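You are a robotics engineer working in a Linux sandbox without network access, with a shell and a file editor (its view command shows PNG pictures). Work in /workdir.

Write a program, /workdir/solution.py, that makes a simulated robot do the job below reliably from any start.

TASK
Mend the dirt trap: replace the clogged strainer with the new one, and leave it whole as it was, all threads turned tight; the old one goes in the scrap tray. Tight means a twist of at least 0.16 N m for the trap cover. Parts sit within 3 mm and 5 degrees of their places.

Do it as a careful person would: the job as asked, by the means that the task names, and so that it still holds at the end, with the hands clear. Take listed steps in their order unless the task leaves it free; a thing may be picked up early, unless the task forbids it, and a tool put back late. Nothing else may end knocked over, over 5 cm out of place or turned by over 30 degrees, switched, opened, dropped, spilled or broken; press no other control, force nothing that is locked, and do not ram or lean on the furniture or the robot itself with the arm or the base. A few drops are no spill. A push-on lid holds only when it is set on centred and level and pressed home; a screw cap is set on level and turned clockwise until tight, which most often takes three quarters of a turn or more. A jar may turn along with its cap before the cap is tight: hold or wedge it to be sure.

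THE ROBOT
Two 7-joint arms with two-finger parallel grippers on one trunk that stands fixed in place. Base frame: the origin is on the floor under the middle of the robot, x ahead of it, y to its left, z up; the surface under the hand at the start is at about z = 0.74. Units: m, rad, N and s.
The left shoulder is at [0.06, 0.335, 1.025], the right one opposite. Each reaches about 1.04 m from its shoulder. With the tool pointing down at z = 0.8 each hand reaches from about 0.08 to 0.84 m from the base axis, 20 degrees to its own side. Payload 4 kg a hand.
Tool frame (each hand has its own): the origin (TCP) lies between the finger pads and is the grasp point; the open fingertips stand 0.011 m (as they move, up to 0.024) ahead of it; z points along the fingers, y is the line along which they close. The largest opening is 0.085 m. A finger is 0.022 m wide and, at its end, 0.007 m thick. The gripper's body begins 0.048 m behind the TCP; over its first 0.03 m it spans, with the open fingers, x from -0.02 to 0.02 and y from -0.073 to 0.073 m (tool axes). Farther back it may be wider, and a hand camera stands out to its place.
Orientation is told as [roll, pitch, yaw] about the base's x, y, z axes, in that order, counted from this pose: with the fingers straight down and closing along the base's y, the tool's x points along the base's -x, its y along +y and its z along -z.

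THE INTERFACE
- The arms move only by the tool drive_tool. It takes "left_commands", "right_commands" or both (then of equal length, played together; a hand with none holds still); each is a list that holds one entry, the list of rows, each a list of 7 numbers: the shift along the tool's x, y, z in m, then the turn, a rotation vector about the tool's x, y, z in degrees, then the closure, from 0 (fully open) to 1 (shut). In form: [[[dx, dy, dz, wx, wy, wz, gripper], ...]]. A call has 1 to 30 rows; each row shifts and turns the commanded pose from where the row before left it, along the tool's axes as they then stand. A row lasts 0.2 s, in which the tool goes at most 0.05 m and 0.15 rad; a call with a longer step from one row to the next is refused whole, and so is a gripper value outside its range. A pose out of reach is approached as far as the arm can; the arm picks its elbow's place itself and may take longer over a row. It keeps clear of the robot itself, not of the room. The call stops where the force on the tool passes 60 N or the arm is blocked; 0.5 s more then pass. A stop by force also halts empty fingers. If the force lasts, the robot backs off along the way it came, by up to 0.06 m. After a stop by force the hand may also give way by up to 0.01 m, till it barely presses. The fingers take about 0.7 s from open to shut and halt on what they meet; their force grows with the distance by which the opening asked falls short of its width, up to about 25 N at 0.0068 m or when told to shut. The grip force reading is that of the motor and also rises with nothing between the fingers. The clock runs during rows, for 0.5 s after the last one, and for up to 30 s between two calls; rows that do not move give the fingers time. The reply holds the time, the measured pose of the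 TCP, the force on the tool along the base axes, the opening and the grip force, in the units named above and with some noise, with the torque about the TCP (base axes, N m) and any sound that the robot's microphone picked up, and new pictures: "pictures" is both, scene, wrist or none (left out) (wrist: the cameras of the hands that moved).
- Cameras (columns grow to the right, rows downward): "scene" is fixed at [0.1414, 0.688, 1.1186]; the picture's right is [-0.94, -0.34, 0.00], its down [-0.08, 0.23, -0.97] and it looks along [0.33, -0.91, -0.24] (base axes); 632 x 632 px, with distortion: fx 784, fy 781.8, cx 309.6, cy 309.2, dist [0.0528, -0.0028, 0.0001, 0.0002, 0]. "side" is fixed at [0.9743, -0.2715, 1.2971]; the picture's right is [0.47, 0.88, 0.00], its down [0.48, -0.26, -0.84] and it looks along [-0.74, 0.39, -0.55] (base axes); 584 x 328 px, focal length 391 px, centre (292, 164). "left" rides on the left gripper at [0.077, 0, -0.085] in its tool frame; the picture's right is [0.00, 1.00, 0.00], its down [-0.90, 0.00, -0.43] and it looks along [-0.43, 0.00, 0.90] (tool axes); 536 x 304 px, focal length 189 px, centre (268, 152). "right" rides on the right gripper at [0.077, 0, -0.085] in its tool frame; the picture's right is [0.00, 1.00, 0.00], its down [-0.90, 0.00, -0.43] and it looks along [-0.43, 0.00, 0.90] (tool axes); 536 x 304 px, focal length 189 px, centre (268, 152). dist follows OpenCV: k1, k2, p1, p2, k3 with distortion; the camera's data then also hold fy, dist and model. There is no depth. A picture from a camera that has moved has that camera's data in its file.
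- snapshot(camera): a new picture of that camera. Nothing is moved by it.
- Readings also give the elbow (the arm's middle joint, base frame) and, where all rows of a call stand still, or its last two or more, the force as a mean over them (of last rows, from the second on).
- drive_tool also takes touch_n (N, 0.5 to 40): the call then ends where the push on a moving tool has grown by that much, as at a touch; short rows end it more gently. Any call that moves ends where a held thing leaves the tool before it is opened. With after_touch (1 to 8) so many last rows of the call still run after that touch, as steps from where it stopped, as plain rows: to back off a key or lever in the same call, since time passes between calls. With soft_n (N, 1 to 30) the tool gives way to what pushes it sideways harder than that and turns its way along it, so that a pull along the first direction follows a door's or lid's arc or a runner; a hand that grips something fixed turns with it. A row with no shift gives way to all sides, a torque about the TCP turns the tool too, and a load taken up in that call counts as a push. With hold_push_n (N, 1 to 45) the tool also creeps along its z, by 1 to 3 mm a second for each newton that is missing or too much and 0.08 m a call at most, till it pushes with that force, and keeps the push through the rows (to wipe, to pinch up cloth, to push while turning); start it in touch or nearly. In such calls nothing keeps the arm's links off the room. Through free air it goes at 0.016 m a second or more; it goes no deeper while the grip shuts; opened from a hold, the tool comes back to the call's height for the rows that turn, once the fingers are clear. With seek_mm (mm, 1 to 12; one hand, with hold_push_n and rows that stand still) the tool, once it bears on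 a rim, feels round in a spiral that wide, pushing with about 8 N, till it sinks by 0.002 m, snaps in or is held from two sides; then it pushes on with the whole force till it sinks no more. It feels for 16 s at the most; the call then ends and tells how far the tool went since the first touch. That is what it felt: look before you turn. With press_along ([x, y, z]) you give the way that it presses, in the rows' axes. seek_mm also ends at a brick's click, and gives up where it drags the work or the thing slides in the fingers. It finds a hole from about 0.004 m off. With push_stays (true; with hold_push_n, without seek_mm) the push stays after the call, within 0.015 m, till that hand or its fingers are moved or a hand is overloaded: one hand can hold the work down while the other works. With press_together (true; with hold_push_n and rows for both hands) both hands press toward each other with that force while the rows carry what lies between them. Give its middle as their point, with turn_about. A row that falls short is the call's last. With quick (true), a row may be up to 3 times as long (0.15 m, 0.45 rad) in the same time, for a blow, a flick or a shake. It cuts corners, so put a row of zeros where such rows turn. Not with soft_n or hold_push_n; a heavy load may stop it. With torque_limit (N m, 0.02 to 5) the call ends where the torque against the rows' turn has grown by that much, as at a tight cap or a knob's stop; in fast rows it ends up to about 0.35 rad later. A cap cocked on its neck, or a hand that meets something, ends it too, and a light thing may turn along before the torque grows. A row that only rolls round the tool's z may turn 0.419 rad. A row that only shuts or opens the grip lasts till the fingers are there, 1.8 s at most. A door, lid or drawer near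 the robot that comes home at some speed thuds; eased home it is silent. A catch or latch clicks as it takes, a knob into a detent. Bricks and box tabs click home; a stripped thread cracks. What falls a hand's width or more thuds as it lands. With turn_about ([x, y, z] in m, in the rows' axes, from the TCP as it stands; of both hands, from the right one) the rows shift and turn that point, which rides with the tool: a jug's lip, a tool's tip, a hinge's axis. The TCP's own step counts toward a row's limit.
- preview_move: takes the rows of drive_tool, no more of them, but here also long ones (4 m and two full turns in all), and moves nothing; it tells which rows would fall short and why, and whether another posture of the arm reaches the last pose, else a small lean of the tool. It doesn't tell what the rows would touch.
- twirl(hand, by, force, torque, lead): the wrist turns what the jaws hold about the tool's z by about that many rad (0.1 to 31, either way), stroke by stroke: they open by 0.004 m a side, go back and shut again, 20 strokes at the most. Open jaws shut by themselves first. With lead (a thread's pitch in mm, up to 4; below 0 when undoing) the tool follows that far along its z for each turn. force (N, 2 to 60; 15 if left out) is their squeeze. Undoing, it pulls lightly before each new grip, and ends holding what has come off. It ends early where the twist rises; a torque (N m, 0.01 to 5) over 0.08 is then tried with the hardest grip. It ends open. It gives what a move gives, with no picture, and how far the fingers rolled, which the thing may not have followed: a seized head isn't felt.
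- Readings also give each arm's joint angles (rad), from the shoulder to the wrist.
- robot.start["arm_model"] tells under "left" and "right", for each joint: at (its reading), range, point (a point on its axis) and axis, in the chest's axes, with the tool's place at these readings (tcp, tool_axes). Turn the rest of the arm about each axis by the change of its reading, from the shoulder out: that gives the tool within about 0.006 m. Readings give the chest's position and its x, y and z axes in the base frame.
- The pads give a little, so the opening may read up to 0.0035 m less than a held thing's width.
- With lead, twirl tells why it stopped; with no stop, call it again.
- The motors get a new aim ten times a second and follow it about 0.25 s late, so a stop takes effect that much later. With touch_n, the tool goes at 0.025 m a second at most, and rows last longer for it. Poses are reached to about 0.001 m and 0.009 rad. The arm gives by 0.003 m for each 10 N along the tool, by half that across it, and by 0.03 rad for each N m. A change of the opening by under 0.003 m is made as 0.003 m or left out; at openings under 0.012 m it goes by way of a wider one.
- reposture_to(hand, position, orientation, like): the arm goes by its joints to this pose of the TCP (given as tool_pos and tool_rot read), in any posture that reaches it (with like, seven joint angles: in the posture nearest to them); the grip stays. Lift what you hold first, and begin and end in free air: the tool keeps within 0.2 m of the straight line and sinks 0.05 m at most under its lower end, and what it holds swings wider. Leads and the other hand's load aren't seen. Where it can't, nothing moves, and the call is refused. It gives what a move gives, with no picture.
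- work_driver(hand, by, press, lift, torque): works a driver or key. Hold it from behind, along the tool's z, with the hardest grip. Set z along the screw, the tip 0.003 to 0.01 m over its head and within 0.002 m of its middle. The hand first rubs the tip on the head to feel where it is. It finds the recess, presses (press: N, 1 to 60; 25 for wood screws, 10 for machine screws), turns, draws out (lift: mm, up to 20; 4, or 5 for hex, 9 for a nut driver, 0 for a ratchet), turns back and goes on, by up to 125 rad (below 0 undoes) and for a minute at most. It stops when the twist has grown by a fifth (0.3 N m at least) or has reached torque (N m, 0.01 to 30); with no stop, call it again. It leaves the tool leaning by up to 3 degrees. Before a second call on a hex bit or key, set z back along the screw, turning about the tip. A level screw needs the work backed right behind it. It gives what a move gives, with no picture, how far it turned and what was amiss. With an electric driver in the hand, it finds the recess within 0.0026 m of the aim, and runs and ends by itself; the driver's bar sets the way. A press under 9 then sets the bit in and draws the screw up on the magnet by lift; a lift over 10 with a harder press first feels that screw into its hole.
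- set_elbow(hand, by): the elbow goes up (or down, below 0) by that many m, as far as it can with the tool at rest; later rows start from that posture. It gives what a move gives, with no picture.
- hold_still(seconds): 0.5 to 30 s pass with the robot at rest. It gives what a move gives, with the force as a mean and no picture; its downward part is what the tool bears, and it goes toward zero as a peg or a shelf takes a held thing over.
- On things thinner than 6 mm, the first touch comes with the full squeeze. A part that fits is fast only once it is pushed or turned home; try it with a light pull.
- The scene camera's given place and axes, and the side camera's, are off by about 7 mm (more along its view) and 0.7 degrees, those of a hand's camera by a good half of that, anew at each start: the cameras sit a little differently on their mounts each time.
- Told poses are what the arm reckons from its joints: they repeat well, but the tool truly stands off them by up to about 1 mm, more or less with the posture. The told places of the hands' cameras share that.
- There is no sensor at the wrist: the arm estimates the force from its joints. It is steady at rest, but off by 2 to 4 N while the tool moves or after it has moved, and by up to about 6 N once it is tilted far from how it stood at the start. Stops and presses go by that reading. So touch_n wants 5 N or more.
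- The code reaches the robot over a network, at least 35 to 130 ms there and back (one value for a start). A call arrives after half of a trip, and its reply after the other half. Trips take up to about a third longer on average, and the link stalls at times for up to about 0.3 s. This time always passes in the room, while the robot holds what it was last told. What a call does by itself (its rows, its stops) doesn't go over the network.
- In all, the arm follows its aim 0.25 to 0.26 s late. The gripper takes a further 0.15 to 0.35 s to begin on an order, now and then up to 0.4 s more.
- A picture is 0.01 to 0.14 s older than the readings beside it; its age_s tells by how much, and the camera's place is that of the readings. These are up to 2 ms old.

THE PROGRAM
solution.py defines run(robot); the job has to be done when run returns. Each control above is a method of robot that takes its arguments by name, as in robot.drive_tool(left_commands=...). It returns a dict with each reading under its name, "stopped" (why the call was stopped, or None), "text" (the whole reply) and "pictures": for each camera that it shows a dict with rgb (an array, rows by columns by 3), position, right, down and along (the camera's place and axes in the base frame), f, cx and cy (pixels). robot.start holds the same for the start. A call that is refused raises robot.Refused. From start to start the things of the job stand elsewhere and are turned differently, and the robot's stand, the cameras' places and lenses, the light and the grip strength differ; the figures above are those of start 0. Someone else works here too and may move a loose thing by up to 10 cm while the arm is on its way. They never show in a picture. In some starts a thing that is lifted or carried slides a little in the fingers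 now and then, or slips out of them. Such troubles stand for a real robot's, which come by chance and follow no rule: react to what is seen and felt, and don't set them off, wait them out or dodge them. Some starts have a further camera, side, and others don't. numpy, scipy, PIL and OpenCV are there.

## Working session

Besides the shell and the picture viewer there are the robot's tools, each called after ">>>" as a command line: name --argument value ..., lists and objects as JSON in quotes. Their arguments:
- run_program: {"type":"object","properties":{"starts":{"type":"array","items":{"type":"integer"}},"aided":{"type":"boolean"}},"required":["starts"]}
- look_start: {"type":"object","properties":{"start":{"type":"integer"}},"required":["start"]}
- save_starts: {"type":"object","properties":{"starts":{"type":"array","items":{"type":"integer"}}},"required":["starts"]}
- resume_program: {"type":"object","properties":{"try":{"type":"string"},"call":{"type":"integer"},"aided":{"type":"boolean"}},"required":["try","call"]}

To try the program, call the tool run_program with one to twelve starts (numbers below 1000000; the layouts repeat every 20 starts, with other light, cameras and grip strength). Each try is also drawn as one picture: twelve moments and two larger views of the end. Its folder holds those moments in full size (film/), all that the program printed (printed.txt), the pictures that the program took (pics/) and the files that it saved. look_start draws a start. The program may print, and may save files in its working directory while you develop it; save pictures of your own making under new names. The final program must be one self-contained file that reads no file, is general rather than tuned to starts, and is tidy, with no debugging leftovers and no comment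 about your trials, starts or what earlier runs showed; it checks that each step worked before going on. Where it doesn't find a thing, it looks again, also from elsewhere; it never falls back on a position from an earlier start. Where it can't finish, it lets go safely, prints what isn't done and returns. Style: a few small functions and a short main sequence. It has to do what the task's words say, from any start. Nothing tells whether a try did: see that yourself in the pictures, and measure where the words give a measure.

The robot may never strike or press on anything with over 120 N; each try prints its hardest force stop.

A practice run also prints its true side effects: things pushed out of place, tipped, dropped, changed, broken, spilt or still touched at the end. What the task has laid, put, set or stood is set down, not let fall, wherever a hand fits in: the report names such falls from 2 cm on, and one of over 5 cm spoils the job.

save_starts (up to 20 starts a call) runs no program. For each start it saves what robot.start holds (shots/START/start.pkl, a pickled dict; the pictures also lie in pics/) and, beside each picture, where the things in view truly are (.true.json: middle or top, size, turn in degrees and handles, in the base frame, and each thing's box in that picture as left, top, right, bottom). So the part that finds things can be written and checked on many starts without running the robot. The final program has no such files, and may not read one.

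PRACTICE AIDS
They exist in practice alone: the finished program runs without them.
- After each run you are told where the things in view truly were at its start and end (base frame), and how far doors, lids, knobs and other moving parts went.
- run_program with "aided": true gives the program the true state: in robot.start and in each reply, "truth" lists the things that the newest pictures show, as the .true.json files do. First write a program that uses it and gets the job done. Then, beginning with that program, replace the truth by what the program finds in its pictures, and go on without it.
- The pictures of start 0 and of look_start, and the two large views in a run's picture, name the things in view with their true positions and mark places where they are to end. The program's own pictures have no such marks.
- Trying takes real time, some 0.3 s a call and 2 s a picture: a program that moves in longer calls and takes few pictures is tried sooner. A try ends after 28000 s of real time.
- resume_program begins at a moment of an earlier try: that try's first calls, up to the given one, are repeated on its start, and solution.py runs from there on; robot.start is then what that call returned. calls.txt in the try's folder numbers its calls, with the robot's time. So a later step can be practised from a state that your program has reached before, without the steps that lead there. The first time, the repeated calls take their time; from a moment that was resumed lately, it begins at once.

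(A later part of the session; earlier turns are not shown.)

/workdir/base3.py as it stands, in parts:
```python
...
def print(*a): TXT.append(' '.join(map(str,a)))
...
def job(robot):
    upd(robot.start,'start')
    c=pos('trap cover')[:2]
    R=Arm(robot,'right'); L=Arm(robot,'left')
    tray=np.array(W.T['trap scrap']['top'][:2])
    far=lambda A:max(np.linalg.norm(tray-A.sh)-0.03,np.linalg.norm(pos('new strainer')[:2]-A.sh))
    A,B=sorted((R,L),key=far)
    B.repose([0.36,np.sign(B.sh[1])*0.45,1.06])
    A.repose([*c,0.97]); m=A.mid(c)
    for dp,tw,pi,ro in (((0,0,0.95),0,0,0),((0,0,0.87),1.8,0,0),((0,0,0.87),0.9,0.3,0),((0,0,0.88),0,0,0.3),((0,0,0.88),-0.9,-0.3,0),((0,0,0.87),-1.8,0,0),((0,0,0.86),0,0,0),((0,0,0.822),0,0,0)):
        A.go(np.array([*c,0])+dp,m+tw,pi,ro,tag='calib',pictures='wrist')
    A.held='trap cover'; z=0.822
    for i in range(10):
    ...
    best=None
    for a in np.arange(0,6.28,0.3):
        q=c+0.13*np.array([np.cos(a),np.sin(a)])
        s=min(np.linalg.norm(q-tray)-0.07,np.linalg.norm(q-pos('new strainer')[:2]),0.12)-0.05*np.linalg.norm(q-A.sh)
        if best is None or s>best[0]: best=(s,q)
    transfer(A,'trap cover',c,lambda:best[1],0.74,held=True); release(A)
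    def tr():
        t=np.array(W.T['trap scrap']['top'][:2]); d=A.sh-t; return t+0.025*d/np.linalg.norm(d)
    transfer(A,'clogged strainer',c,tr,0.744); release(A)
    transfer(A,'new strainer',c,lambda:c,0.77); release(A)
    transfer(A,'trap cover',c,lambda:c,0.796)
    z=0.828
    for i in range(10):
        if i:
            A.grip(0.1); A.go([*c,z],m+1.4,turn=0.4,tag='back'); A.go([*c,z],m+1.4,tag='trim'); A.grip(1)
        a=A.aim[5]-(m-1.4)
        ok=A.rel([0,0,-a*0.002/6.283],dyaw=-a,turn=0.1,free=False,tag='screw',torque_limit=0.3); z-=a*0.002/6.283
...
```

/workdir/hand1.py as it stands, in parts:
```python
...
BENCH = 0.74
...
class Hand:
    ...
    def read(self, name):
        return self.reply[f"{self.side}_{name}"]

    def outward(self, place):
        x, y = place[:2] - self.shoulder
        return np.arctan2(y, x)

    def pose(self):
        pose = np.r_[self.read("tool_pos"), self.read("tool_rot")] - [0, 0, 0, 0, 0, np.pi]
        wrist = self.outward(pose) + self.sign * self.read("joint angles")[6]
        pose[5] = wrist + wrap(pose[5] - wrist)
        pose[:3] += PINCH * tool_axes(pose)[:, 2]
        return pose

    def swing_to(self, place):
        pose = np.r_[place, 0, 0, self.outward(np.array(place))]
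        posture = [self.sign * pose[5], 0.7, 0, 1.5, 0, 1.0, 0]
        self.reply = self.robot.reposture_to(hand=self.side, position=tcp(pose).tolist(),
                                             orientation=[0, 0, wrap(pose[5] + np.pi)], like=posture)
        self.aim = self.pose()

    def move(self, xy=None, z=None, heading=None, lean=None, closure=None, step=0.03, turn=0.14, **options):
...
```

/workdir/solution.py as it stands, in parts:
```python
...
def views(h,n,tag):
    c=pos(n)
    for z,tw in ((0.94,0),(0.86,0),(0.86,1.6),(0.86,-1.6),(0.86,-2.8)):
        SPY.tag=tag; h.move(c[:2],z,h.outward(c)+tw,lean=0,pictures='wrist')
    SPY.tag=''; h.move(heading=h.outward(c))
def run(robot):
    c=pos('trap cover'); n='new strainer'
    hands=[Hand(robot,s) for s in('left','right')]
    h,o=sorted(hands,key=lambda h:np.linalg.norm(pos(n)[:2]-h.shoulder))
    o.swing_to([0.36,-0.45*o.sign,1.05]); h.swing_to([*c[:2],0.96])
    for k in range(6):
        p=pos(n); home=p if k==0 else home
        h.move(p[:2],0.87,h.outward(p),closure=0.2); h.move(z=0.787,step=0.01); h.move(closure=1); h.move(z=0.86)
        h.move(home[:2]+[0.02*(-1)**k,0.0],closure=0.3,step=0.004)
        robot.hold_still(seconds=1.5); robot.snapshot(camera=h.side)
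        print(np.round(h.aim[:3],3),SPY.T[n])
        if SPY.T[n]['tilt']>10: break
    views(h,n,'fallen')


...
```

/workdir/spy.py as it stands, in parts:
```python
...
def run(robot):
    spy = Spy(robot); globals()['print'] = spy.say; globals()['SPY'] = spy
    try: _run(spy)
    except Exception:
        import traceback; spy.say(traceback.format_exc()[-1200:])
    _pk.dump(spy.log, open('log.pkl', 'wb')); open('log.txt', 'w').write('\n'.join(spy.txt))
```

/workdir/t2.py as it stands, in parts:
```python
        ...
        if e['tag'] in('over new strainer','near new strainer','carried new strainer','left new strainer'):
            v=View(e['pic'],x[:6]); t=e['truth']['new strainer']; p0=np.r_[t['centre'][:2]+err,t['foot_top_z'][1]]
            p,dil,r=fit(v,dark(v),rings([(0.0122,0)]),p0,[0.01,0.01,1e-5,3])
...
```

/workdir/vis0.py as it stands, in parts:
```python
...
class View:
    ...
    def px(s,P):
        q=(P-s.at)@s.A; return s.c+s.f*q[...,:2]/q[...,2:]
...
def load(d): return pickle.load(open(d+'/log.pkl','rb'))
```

View /workdir/pics/a.png

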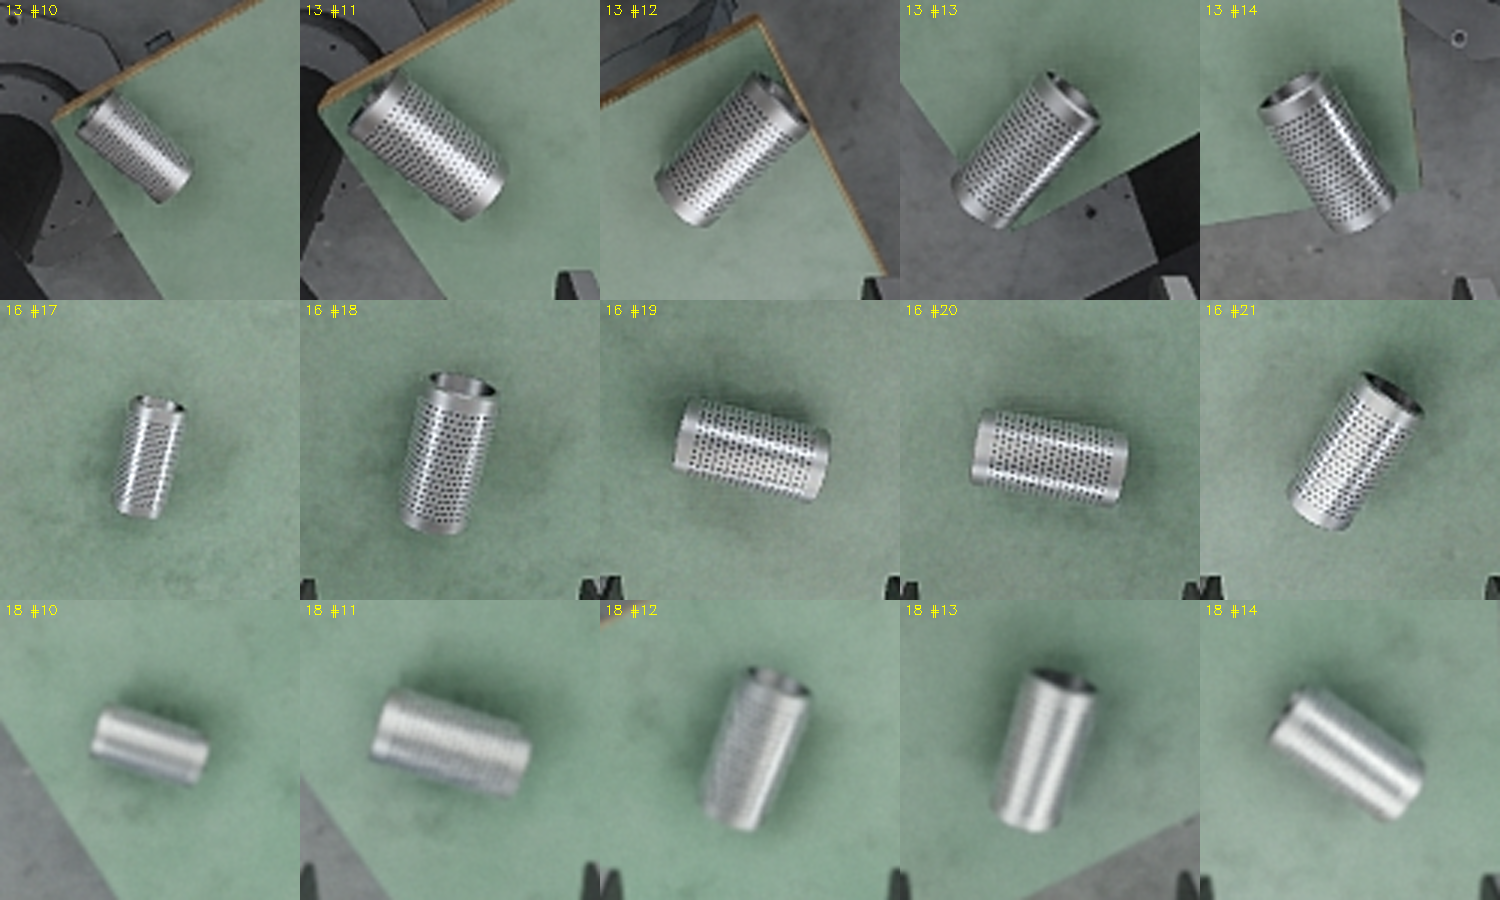

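```bash
cd /workdir && cat > exp2.py <<'E'

def pos(n): return np.array(SPY.T[n]['centre'])
def views(h,n,tag):
    c=pos(n)
    for z,tw in ((0.94,0.7),(0.85,1.5),(0.85,-1.5),(0.85,0)):
        SPY.tag=tag; h.move(c[:2],z,h.outward(c)+tw,lean=0,turn=0.14 if abs(h.aim[4])>0.02 or z>0.9 else 0.4,step=0.03,pictures='wrist') if z>0.9 or tw==1.5 else h.move(heading=h.outward(c)+tw,pictures='wrist')
    SPY.tag=''
def tip(h,n,r,hh):
    p=pos(n); lying=45<SPY.T[n]['tilt']<135; out=h.outward(p)
    h.move(p[:2],0.86,out,lean=0.96,closure=0 if r>0.02 else 0.25)
    SPY.tag='leaning '+n; h.move(z=0.81,pictures='wrist'); SPY.tag=''
    z=max(p[2],BENCH+0.019)
    h.move(z=z,step=0.01,touch_n=10); h.move(closure=1)
    h.move(z=0.79); h.move(lean=0.96-np.pi/2)
    h.move(z=0.75,step=0.003,touch_n=6); h.move(closure=0 if r>0.02 else 0.25); h.move(z=0.86); h.move(lean=0,pictures='wrist')
    print(n[:5],SPY.T[n]['centre'],SPY.T[n]['tilt'])
def put(h,xy,zpinch,g):
    h.move(z=0.862); h.move(xy,heading=h.outward(xy)); h.move(z=zpinch+0.008); h.move(z=zpinch-0.008,step=0.002,touch_n=6); h.move(closure=g); h.move(z=0.86,pictures='wrist')
def take(h,n,depth,g):
    p=pos(n); h.move(z=0.87); h.move(p[:2],heading=h.outward(p),closure=g); h.move(z=SPY.T[n]['foot_top_z'][1]-depth,step=0.01); h.move(closure=1)
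def run(robot):
    c=pos('trap cover')[:2]; tray=np.array(SPY.T['trap scrap']['top'][:2])
    h,o=sorted([Hand(robot,s) for s in('left','right')],key=lambda h:np.linalg.norm(tray-h.shoulder))
    o.swing_to([0.36,-0.45*o.sign,1.05]); h.swing_to([*c,0.96]); out=h.outward(c)
    SPY.tag='calib'
    for z,tw in ((0.95,0),(0.86,1.8),(0.86,-1.8),(0.85,0)): h.move(c,z,out+tw,pictures='wrist')
    SPY.tag=''
    spots=[c+0.17*np.array([np.cos(a),np.sin(a)]) for a in np.arange(-1.9,1.9,0.1)]
    def spot(*others): return max(spots,key=lambda q:min([np.linalg.norm(q-tray)-0.06,0.15]+[np.linalg.norm(q-pos(x)[:2]) for x in others])-0.2*np.linalg.norm(q-h.shoulder))
    z=0.811
    for i in range(10):
        h.move(c,z,out-1.4,closure=0.1,turn=0.4 if i else 0.14,step=0.01); h.move(c,z,out-1.4); h.move(closure=1); z+=0.0009
        h.move(z=z,heading=out+1.4,turn=0.3)
        if i>=6:
            z0=h.pose()[2]; h.move(z=z+0.004)
            if h.pose()[2]-z0>0.003: break
            h.move(z=z)
        h.move(closure=0.1)
    s=spot('new strainer'); put(h,s,0.761,0)
    for k in range(4):
        views(h,'trap cover','cover%d'%k); tip(h,'trap cover',0.025,0.044)
    take(h,'trap cover',0.023,0); put(h,s+(s-c)*0.6,0.761,0)
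    views(h,'clogged strainer','oldin'); take(h,'clogged strainer',0.009,0.25); put(h,s,0.787,0.3)
    SPY.tag='empty'; h.move(c,0.86,out,pictures='wrist')
    for k in range(2):
        views(h,'clogged strainer','old%d'%k); tip(h,'clogged strainer',0.015,0.056)
    views(h,'clogged strainer','old2'); take(h,'clogged strainer',0.009,0.25); put(h,tray,0.81,0.3); views(h,'clogged strainer','oldtray')
    take(h,'new strainer',0.009,0.25); put(h,s,0.787,0.3)
    for k in range(3):
        views(h,'new strainer','new%d'%k); tip(h,'new strainer',0.015,0.056)
    views(h,'new strainer','new3')
E
cat hand1.py exp2.py spy.py > solution.py
```

```text
(no output)
```

>>> run_program --starts '[12,13,15,18]' --aided true

```text
start 12: the program ran to its end; ended at 109 s after 49 calls; force stops 0; side effects: none; picture: runs/014_start12/film.png
truly, at the start (base frame, m): new strainer middle [0.372, 0.182, 0.768], turned 41.0 degrees; trap cover middle [0.42, 0.01, 0.812], turned -180.0 degrees; trap scrap top [0.575, 0.05, 0.744], turned -180.0 degrees; scrap tray middle [0.575, 0.05, 0.754], turned -180.0 degrees
truly, at the end (base frame, m): new strainer middle [0.372, 0.182, 0.768], turned 41.0 degrees; trap cover middle [0.365, -0.151, 0.762], turned 128.0 degrees; clogged strainer middle [0.42, 0.01, 0.798], turned -180.0 degrees; trap scrap top [0.575, 0.05, 0.744], turned -180.0 degrees; scrap tray middle [0.575, 0.05, 0.754], turned -180.0 degrees
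  File "solution.py", line 108, in run
    views(h,'trap cover','cover%d'%k); tip(h,'trap cover',0.025,0.044)
    ~~~~~^^^^^^^^^^^^^^^^^^^^^^^^^^^^
  File "solution.py", line 73, in views
    SPY.tag=tag; h.move(c[:2],z,h.outward(c)+tw,lean=0,turn=0.14 if abs(h.aim[4])>0.02 or z>0.9 else 0.4,step=0.03,pictures='wrist') if z>0.9 or tw==1.5 else h.move(heading=h.outward(c)+tw,pictures='wrist')
                 ~~~~~~^^^^^^^^^^^^^^^^^^^^^^^^^^^^^^^^^^^^^^^^^^^^^^^^^^^^^^^^^^^^^^^^^^^^^^^^^^^^^^^^^^^^^^^^^^^^^^^^^^^^^^^^^^^^^
  File "solution.py", line 62, in move
    self.reply = self.robot.drive_tool(**{f"{self.side}_commands": [rows[first:first + 30]]}, **options)
                 ~~~~~~~~~~~~~~~~~~~~~^^^^^^^^^^^^^^^^^^^^^^^^^^^^^^^^^^^^^^^^^^^^^^^^^^^^^^^^^^^^^^^^^^
  File "solution.py", line 141, in call
    s.n += 1; rep = getattr(s.r, name)(**args); s.note(name, args, rep); return rep
                    ~~~~~~~~~~~~~~~~~~^^^^^^^^
           ~~~~~~~~~~~~^^
Refused: row 1 steps farther than a row can; nothing moved

start 13: the program ran to its end; ended at 114 s after 56 calls; force stops 0; side effects: none; picture: runs/014_start13/film.png
truly, at the start (base frame, m): new strainer middle [0.324, -0.012, 0.768], turned 73.0 degrees; trap cover middle [0.47, -0.14, 0.812], turned -180.0 degrees; trap scrap top [0.625, -0.1, 0.744], turned -180.0 degrees; scrap tray middle [0.625, -0.1, 0.754], turned -180.0 degrees
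truly, at the end (base frame, m): new strainer middle [0.324, -0.012, 0.768], turned 73.0 degrees; trap cover middle [0.415, -0.302, 0.762], turned -75.0 degrees; clogged strainer middle [0.47, -0.14, 0.798], turned -180.0 degrees; trap scrap top [0.625, -0.1, 0.744], turned -180.0 degrees; scrap tray middle [0.625, -0.1, 0.754], turned -180.0 degrees
  File "solution.py", line 108, in run
    views(h,'trap cover','cover%d'%k); tip(h,'trap cover',0.025,0.044)
    ~~~~~^^^^^^^^^^^^^^^^^^^^^^^^^^^^
  File "solution.py", line 73, in views
    SPY.tag=tag; h.move(c[:2],z,h.outward(c)+tw,lean=0,turn=0.14 if abs(h.aim[4])>0.02 or z>0.9 else 0.4,step=0.03,pictures='wrist') if z>0.9 or tw==1.5 else h.move(heading=h.outward(c)+tw,pictures='wrist')
                 ~~~~~~^^^^^^^^^^^^^^^^^^^^^^^^^^^^^^^^^^^^^^^^^^^^^^^^^^^^^^^^^^^^^^^^^^^^^^^^^^^^^^^^^^^^^^^^^^^^^^^^^^^^^^^^^^^^^
  File "solution.py", line 62, in move
    self.reply = self.robot.drive_tool(**{f"{self.side}_commands": [rows[first:first + 30]]}, **options)
                 ~~~~~~~~~~~~~~~~~~~~~^^^^^^^^^^^^^^^^^^^^^^^^^^^^^^^^^^^^^^^^^^^^^^^^^^^^^^^^^^^^^^^^^^
  File "solution.py", line 141, in call
    s.n += 1; rep = getattr(s.r, name)(**args); s.note(name, args, rep); return rep
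                    ~~~~~~~~~~~~~~~~~~^^^^^^^^
           ~~~~~~~~~~~~^^
Refused: row 1 steps farther than a row can; nothing moved

start 15: the program ran to its end; ended at 105 s after 49 calls; force stops 0; side effects: none; picture: runs/014_start15/film.png
truly, at the start (base frame, m): new strainer middle [0.35, -0.077, 0.768], turned -158.0 degrees; trap cover middle [0.47, -0.09, 0.812], turned -180.0 degrees; trap scrap top [0.625, -0.05, 0.744], turned -180.0 degrees; scrap tray middle [0.625, -0.05, 0.754], turned -180.0 degrees
truly, at the end (base frame, m): new strainer middle [0.35, -0.077, 0.768], turned -158.0 degrees; trap cover middle [0.415, -0.252, 0.762], turned 126.0 degrees; clogged strainer middle [0.47, -0.09, 0.798], turned -180.0 degrees; trap scrap top [0.625, -0.05, 0.744], turned -180.0 degrees; scrap tray middle [0.625, -0.05, 0.754], turned -180.0 degrees
  File "solution.py", line 108, in run
    views(h,'trap cover','cover%d'%k); tip(h,'trap cover',0.025,0.044)
    ~~~~~^^^^^^^^^^^^^^^^^^^^^^^^^^^^
  File "solution.py", line 73, in views
    SPY.tag=tag; h.move(c[:2],z,h.outward(c)+tw,lean=0,turn=0.14 if abs(h.aim[4])>0.02 or z>0.9 else 0.4,step=0.03,pictures='wrist') if z>0.9 or tw==1.5 else h.move(heading=h.outward(c)+tw,pictures='wrist')
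                 ~~~~~~^^^^^^^^^^^^^^^^^^^^^^^^^^^^^^^^^^^^^^^^^^^^^^^^^^^^^^^^^^^^^^^^^^^^^^^^^^^^^^^^^^^^^^^^^^^^^^^^^^^^^^^^^^^^^
  File "solution.py", line 62, in move
    self.reply = self.robot.drive_tool(**{f"{self.side}_commands": [rows[first:first + 30]]}, **options)
                 ~~~~~~~~~~~~~~~~~~~~~^^^^^^^^^^^^^^^^^^^^^^^^^^^^^^^^^^^^^^^^^^^^^^^^^^^^^^^^^^^^^^^^^^
  File "solution.py", line 141, in call
    s.n += 1; rep = getattr(s.r, name)(**args); s.note(name, args, rep); return rep
                    ~~~~~~~~~~~~~~~~~~^^^^^^^^
           ~~~~~~~~~~~~^^
Refused: row 1 steps farther than a row can; nothing moved

start 18: the program ran to its end; ended at 108 s after 49 calls; force stops 0; side effects: none; picture: runs/014_start18/film.png
truly, at the start (base frame, m): new strainer middle [0.398, 0.111, 0.768], turned 68.0 degrees; trap cover middle [0.47, -0.04, 0.812], turned 180.0 degrees; trap scrap top [0.625, 0.0, 0.744], turned -180.0 degrees; scrap tray middle [0.625, 0.0, 0.754], turned -180.0 degrees
truly, at the end (base frame, m): new strainer middle [0.398, 0.111, 0.768], turned 68.0 degrees; trap cover middle [0.414, -0.202, 0.762], turned 131.0 degrees; clogged strainer middle [0.47, -0.04, 0.798], turned -180.0 degrees; trap scrap top [0.625, 0.0, 0.744], turned -180.0 degrees; scrap tray middle [0.625, 0.0, 0.754], turned -180.0 degrees
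  File "solution.py", line 108, in run
    views(h,'trap cover','cover%d'%k); tip(h,'trap cover',0.025,0.044)
    ~~~~~^^^^^^^^^^^^^^^^^^^^^^^^^^^^
  File "solution.py", line 73, in views
    SPY.tag=tag; h.move(c[:2],z,h.outward(c)+tw,lean=0,turn=0.14 if abs(h.aim[4])>0.02 or z>0.9 else 0.4,step=0.03,pictures='wrist') if z>0.9 or tw==1.5 else h.move(heading=h.outward(c)+tw,pictures='wrist')
                 ~~~~~~^^^^^^^^^^^^^^^^^^^^^^^^^^^^^^^^^^^^^^^^^^^^^^^^^^^^^^^^^^^^^^^^^^^^^^^^^^^^^^^^^^^^^^^^^^^^^^^^^^^^^^^^^^^^^
  File "solution.py", line 62, in move
    self.reply = self.robot.drive_tool(**{f"{self.side}_commands": [rows[first:first + 30]]}, **options)
                 ~~~~~~~~~~~~~~~~~~~~~^^^^^^^^^^^^^^^^^^^^^^^^^^^^^^^^^^^^^^^^^^^^^^^^^^^^^^^^^^^^^^^^^^
  File "solution.py", line 141, in call
    s.n += 1; rep = getattr(s.r, name)(**args); s.note(name, args, rep); return rep
                    ~~~~~~~~~~~~~~~~~~^^^^^^^^
           ~~~~~~~~~~~~^^
Refused: row 1 steps farther than a row can; nothing moved
```

```bash
cd /workdir && python - <<'E'
import re
s=open('exp2.py').read()
s=re.sub(r"SPY.tag=tag; h.move\(c\[:2\],z,h.outward.*\n","SPY.tag=tag; h.move(c[:2],z,h.outward(c)+tw,lean=0,pictures='wrist')\n",s)
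open('exp2.py','w').write(s)
s=open('spy.py').read().replace("[-1200:]","[-400:]"); open('spy.py','w').write(s)
E
rm -rf runs/014_*/log.pkl; cat hand1.py exp2.py spy.py > solution.py
```

```text
(no output)
```

>>> run_program --starts '[12,13,15,18]' --aided true

```text
start 12: the program ran to its end; ended at 510 s after 230 calls; force stops 0; side effects: none; picture: runs/015_start12/film.png
truly, at the start (base frame, m): new strainer middle [0.372, 0.182, 0.768], turned 41.0 degrees; trap cover middle [0.42, 0.01, 0.812], turned -180.0 degrees; trap scrap top [0.575, 0.05, 0.744], turned -180.0 degrees; scrap tray middle [0.575, 0.05, 0.754], turned -180.0 degrees
truly, at the end (base frame, m): new strainer middle [0.346, -0.152, 0.754], turned 31.0 degrees; trap cover middle [0.332, -0.247, 0.762], turned 131.0 degrees; clogged strainer middle [0.581, 0.048, 0.772], turned -74.0 degrees; trap scrap top [0.575, 0.05, 0.744], turned -180.0 degrees; scrap tray middle [0.575, 0.05, 0.754], turned -180.0 degrees
trap  [0.356, -0.154, 0.765] 90
trap  [0.355, -0.154, 0.762] 180
trap  [0.353, -0.158, 0.765] 90
trap  [0.351, -0.155, 0.762] 0
clogg [0.417, -0.185, 0.755] 90
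clogg [0.413, -0.18, 0.771] 164
new s [0.35, -0.159, 0.754] 90
new s [0.347, -0.154, 0.769] 176
new s [0.346, -0.152, 0.754] 90

start 13: the program ran to its end; ended at 452 s after 230 calls; force stops 0; side effects: none; picture: runs/015_start13/film.png
truly, at the start (base frame, m): new strainer middle [0.324, -0.012, 0.768], turned 73.0 degrees; trap cover middle [0.47, -0.14, 0.812], turned -180.0 degrees; trap scrap top [0.625, -0.1, 0.744], turned -180.0 degrees; scrap tray middle [0.625, -0.1, 0.754], turned -180.0 degrees
truly, at the end (base frame, m): new strainer middle [0.476, -0.24, 0.755], turned 5.0 degrees; trap cover middle [0.382, -0.398, 0.762], turned 107.0 degrees; clogged strainer middle [0.626, -0.101, 0.772], turned 37.0 degrees; trap scrap top [0.625, -0.1, 0.744], turned -180.0 degrees; scrap tray middle [0.625, -0.1, 0.754], turned -180.0 degrees
trap  [0.414, -0.294, 0.762] 0
trap  [0.414, -0.3, 0.762] 0
trap  [0.414, -0.291, 0.762] 0
trap  [0.414, -0.3, 0.762] 0
clogg [0.447, -0.292, 0.768] 0
clogg [0.476, -0.278, 0.768] 0
new s [0.433, -0.298, 0.768] 0
new s [0.456, -0.314, 0.768] 0
new s [0.476, -0.24, 0.755] 90

start 15: the program ran to its end; ended at 464 s after 237 calls; force stops 0; side effects: none; picture: runs/015_start15/film.png
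truly, at the start (base frame, m): new strainer middle [0.35, -0.077, 0.768], turned -158.0 degrees; trap cover middle [0.47, -0.09, 0.812], turned -180.0 degrees; trap scrap top [0.625, -0.05, 0.744], turned -180.0 degrees; scrap tray middle [0.625, -0.05, 0.754], turned -180.0 degrees
truly, at the end (base frame, m): new strainer middle [0.449, -0.309, 0.754], turned -163.0 degrees; trap cover middle [0.382, -0.347, 0.762], turned -94.0 degrees; clogged strainer middle [0.621, -0.052, 0.759], turned 117.0 degrees; trap scrap top [0.625, -0.05, 0.744], turned -180.0 degrees; scrap tray middle [0.625, -0.05, 0.754], turned -180.0 degrees
trap  [0.416, -0.252, 0.762] 0
trap  [0.413, -0.241, 0.762] 0
trap  [0.41, -0.231, 0.762] 0
trap  [0.411, -0.234, 0.762] 0
clogg [0.444, -0.236, 0.768] 0
clogg [0.421, -0.219, 0.755] 90
new s [0.448, -0.29, 0.755] 90
new s [0.449, -0.298, 0.754] 90
new s [0.449, -0.309, 0.754] 90

start 18: the program ran to its end; ended at 520 s after 237 calls; force stops 0; side effects: none; picture: runs/015_start18/film.png
truly, at the start (base frame, m): new strainer middle [0.398, 0.111, 0.768], turned 68.0 degrees; trap cover middle [0.47, -0.04, 0.812], turned 180.0 degrees; trap scrap top [0.625, 0.0, 0.744], turned -180.0 degrees; scrap tray middle [0.625, 0.0, 0.754], turned -180.0 degrees
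truly, at the end (base frame, m): new strainer middle [0.445, -0.18, 0.755], turned -147.0 degrees; trap cover middle [0.382, -0.298, 0.762], turned -71.0 degrees; clogged strainer middle [0.625, 0.001, 0.772], turned -34.0 degrees; trap scrap top [0.625, 0.0, 0.744], turned 180.0 degrees; scrap tray middle [0.625, 0.0, 0.754], turned 180.0 degrees
trap  [0.412, -0.201, 0.765] 90
trap  [0.417, -0.204, 0.762] 180
trap  [0.428, -0.219, 0.765] 90
trap  [0.435, -0.22, 0.762] 0
clogg [0.425, -0.195, 0.755] 90
clogg [0.428, -0.196, 0.768] 180
new s [0.416, -0.199, 0.755] 90
new s [0.414, -0.203, 0.768] 180
new s [0.445, -0.18, 0.755] 90
```

```bash
cd /workdir && grep -B14 -m1 ">>> trap" runs/015_start13/log.txt | cut -c1-330; echo; grep -B14 -m1 ">>> trap" runs/015_start18/log.txt | cut -c1-330
cat > crop2.py <<'E'
import sys,glob,re
from vis0 import *
# usage: crop2.py dirs(,) tagregex thing cols half scale
ims=[]; half=int(sys.argv[5]); s=float(sys.argv[6]); cols=int(sys.argv[4])
for d in sys.argv[1].split(','):
    for e in load('runs/'+d):
        if re.fullmatch(sys.argv[2],e['tag']) and e['cam'] in('left','right') and sys.argv[3] in e['truth'] and e['truth'][sys.argv[3]]['centre'][2]>0.7:
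            v=View(e['pic']); u=v.px(np.array(e['truth'][sys.argv[3]]['centre']))
            im=cv2.getRectSubPix(e['pic']['rgb'],(2*half,2*half),tuple(map(float,np.round(u)+.5)))[:,:,::-1]
            im=cv2.resize(im,None,fx=s,fy=s,interpolation=cv2.INTER_CUBIC); cv2.putText(im,d.split('start')[-1]+' %s #%s t%s'%(e['tag'][:8],e.get('n'),e['truth'][sys.argv[3]]['tilt']),(4,14),0,0.42,(0,255,255),1); ims.append(im)
while len(ims)%cols: ims.append(np.zeros_like(ims[0]))
cv2.imwrite('pics/a.png',np.vstack([np.hstack(ims[k:k+cols]) for k in range(0,len(ims),cols)]))
E
python crop2.py 015_start12,015_start18 "new[0-3]|leaning new.*" "new strainer" 8 44 2.2
```

```text
      right hand out of reach, approached as far as the arm can: row 4 (row 4: joint 4 at its end (1 is at the shoulder); short by 0.001 m and 0.087 rad)
53 leaning trap cover drive_tool {'pictures': 'wrist'} t122.8 r [0.4116, -0.3011, 0.8411] [0.0, 0.461, -3.044] F[0.6, 0.8, -1.4] Tz0.11 q[-0.8, 1.0, -1.5, 2.5, -1.4, -1.1, 1.4] w0.0853/0.0
      right hand out of reach, approached as far as the arm can: row 2 (row 2: joint 4 at its end (1 is at the shoulder); short by 0.022 m and 0.0 rad)
54  drive_tool {'touch_n': 10} t124.0 r [0.4131, -0.3009, 0.8323] [0.002, 0.45, -3.044] F[0.9, 0.3, -1.1] Tz0.14 q[-0.8, 1.0, -1.5, 2.5, -1.4, -1.1, 1.4] w0.0853/0.0
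      right hand out of reach, approached as far as the arm can: row 2 (row 2: joint 4 at its end (1 is at the shoulder); short by 0.011 m and 0.0 rad)
55  drive_tool {} t125.5 r [0.4132, -0.3011, 0.8316] [-0.007, 0.449, -3.047] F[1.0, -0.1, -1.0] Tz0.22 q[-0.8, 1.0, -1.5, 2.5, -1.4, -1.1, 1.4] w0.0/24.9
56  drive_tool {} t126.2 r [0.4146, -0.3011, 0.8241] [-0.007, 0.449, -3.047] F[1.1, 0.3, -1.4] Tz0.17 q[-0.8, 1.1, -1.5, 2.5, -1.3, -1.2, 1.4] w0.0/25.6
      right hand out of reach, approached as far as the arm can: row 1 (row 1: joint 4 at its end (1 is at the shoulder); short by 0.009 m and 0.0 rad)
57  drive_tool {} t128.5 r [0.4261, -0.2996, 0.8234] [0.0, -0.618, -3.047] F[0.6, 0.5, 0.1] Tz0.0 q[-0.5, 1.3, -1.2, 1.4, -2.4, -1.7, 2.4] w0.0/25.0
58  drive_tool {'touch_n': 6} t130.4 r [0.426, -0.2999, 0.81] [0.004, -0.615, -3.047] F[1.0, 0.2, 2.1] Tz0.18 q[-0.5, 1.3, -1.2, 1.5, -2.3, -1.7, 2.4] w0.0/25.0
      stopped in row 7 (right hand): the force on the tool changed by as much as was asked; the commanded pose now lies on the row's line, as far along as the tool got
59  drive_tool {} t131.6 r [0.4263, -0.3002, 0.8102] [0.003, -0.613, -3.056] F[0.2, 0.4, 1.2] Tz0.09 q[-0.5, 1.3, -1.2, 1.5, -2.3, -1.7, 2.4] w0.0853/0.0
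60  drive_tool {} t132.6 r [0.4258, -0.3006, 0.8692] [0.002, -0.611, -3.056] F[1.1, 0.2, 0.5] Tz-0.11 q[-0.5, 1.2, -1.3, 1.4, -2.4, -1.8, 2.4] w0.0853/0.0
61  drive_tool {'pictures': 'wrist'} t134.1 r [0.4197, -0.3009, 0.8707] [-0.002, -0.002, -3.054] F[2.4, -1.0, 1.4] Tz0.08 q[-0.8, 0.9, -1.5, 2.0, -2.1, -1.2, 2.1] w0.0853/0.1
>>> trap  [0.414, -0.294, 0.762] 0

58 cover0 drive_tool {'pictures': 'wrist'} t127.7 l [0.4145, -0.2004, 0.8602] [0.002, 0.0, 2.155] F[0.0, 0.0, 0.6] Tz-0.17 q[1.2, 1.0, 0.5, 1.0, -0.4, 1.3, 0.2] w0.0852/0.0
59  drive_tool {} t130.7 l [0.4103, -0.1934, 0.8669] [-0.005, 0.963, 2.149] F[-0.5, 0.3, -0.3] Tz-0.03 q[0.6, 0.8, -0.5, 2.1, -0.3, -0.7, 0.5] w0.0852/0.0
60 leaning trap cover drive_tool {'pictures': 'wrist'} t131.7 l [0.41, -0.1941, 0.8163] [-0.005, 0.963, 2.147] F[0.7, -0.6, 0.9] Tz-0.25 q[0.6, 0.9, -0.5, 2.1, -0.2, -0.8, 0.5] w0.0852/0.0
61  drive_tool {'touch_n': 10} t134.3 l [0.4099, -0.1934, 0.7683] [-0.005, 0.962, 2.148] F[1.4, -0.9, 0.3] Tz-0.24 q[0.6, 1.1, -0.5, 2.1, -0.2, -0.9, 0.5] w0.0852/0.1
62  drive_tool {} t135.8 l [0.4093, -0.1936, 0.7674] [-0.007, 0.961, 2.147] F[-1.0, -0.2, 0.3] Tz0.01 q[0.6, 1.1, -0.5, 2.1, -0.2, -0.9, 0.5] w0.0488/41.7
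63  drive_tool {} t136.7 l [0.4094, -0.1934, 0.7957] [0.0, 0.956, 2.154] F[0.3, -2.2, 0.5] Tz0.06 q[0.6, 1.0, -0.5, 2.1, -0.2, -0.9, 0.5] w0.0488/42.1
64  drive_tool {} t140.5 l [0.4163, -0.2025, 0.7997] [0.002, -0.297, 2.147] F[1.1, 0.1, -0.2] Tz-0.32 q[1.0, 1.4, 0.3, 0.1, -0.3, 1.9, 0.0] w0.0488/41.9
      left hand out of reach, approached as far as the arm can: row 10 (row 10: the arm is stretched; short by 0.001 m and 0.052 rad)
65  drive_tool {'touch_n': 6} t143.1 l [0.4162, -0.2032, 0.7811] [0.0, -0.293, 2.146] F[1.9, 0.6, 2.3] Tz0.07 q[1.0, 1.4, 0.3, 0.2, -0.3, 1.8, 0.0] w0.0488/42.3
      stopped in row 10 (left hand): the force on the tool changed by as much as was asked; the commanded pose now lies on the row's line, as far along as the tool got
66  drive_tool {} t144.3 l [0.4162, -0.2032, 0.781] [0.0, -0.293, 2.146] F[1.9, 0.3, 1.9] Tz0.07 q[1.0, 1.4, 0.3, 0.2, -0.3, 1.8, 0.0] w0.0848/0.1
67  drive_tool {} t149.2 l [0.4149, -0.201, 0.8409] [0.0, -0.286, 2.147] F[0.7, -0.6, -0.4] Tz-0.22 q[1.0, 1.4, -1.1, 0.0, 1.1, 2.0, -0.0] w0.0848/0.0
      left hand out of reach, approached as far as the arm can: row 3 (row 3: joint 4 at its end (1 is at the shoulder); short by 0.03 m and 0.0 rad)
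68  drive_tool {'pictures': 'wrist'} t150.8 l [0.4135, -0.1983, 0.8412] [-0.002, 0.005, 2.152] F[0.5, 0.9, 0.2] Tz-0.15 q[0.6, 1.2, -1.2, 1.0, 1.1, 1.5, -0.5] w0.0848/0.1
>>> trap  [0.412, -0.201, 0.765] 90
```

View /workdir/pics/a.png

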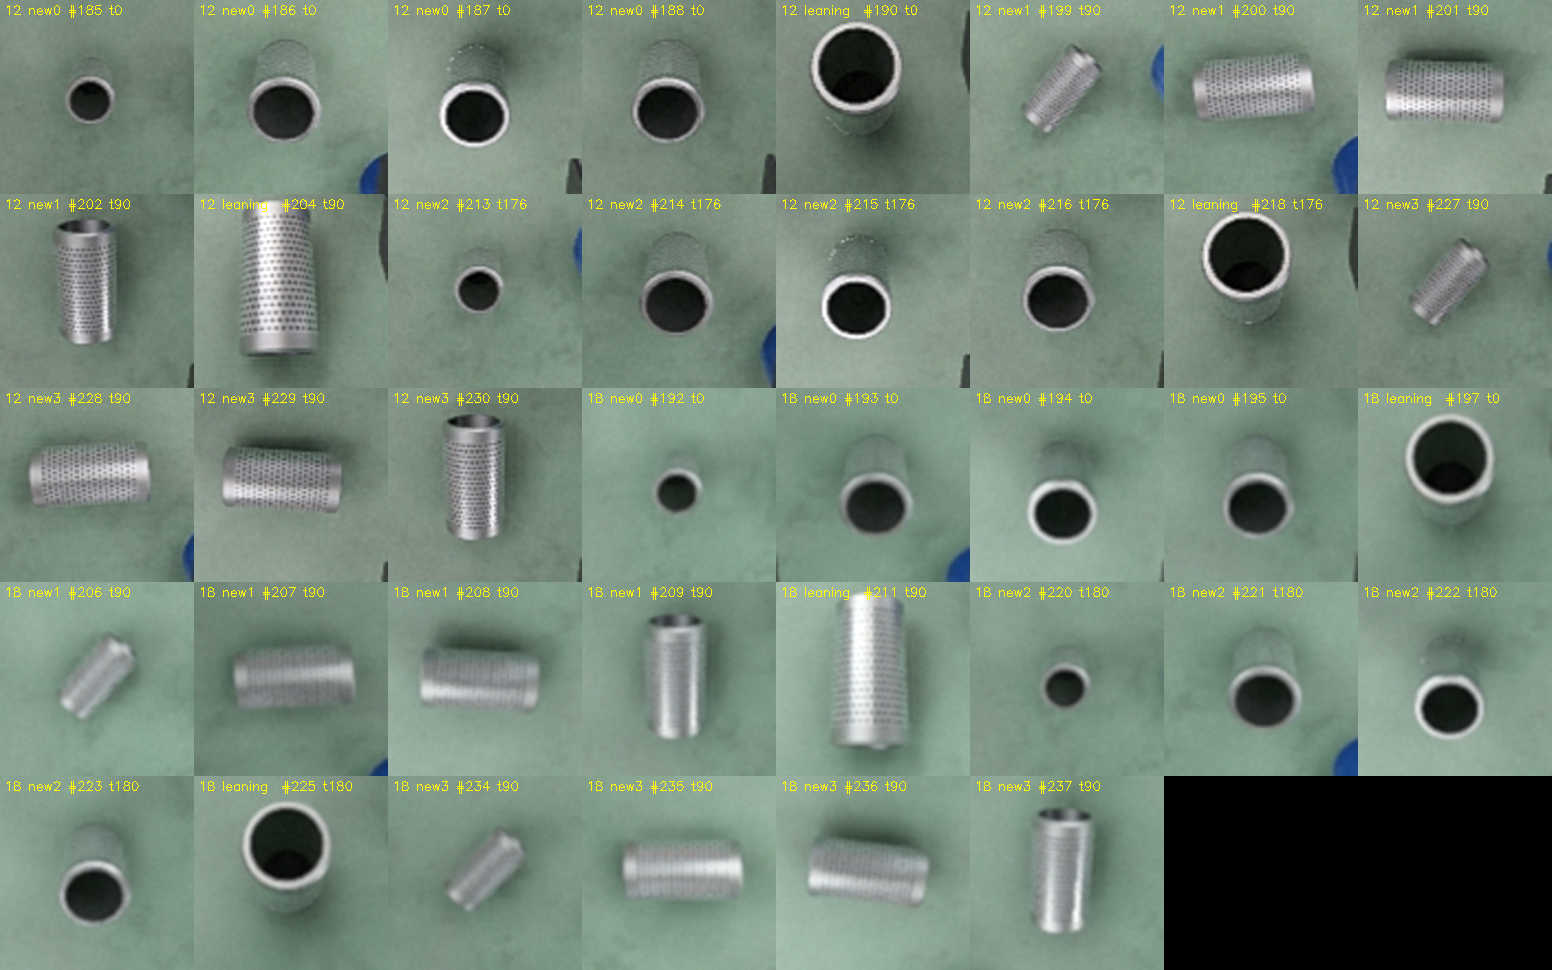

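```bash
cd /workdir && python crop2.py 015_start12,015_start18 "cover[0-3]" "trap cover" 8 50 1.9; cp pics/a.png pics/b.png; python crop2.py 015_start12,015_start15 "old.*|empty" "clogged strainer" 8 50 1.9
```

```text
(no output)
```

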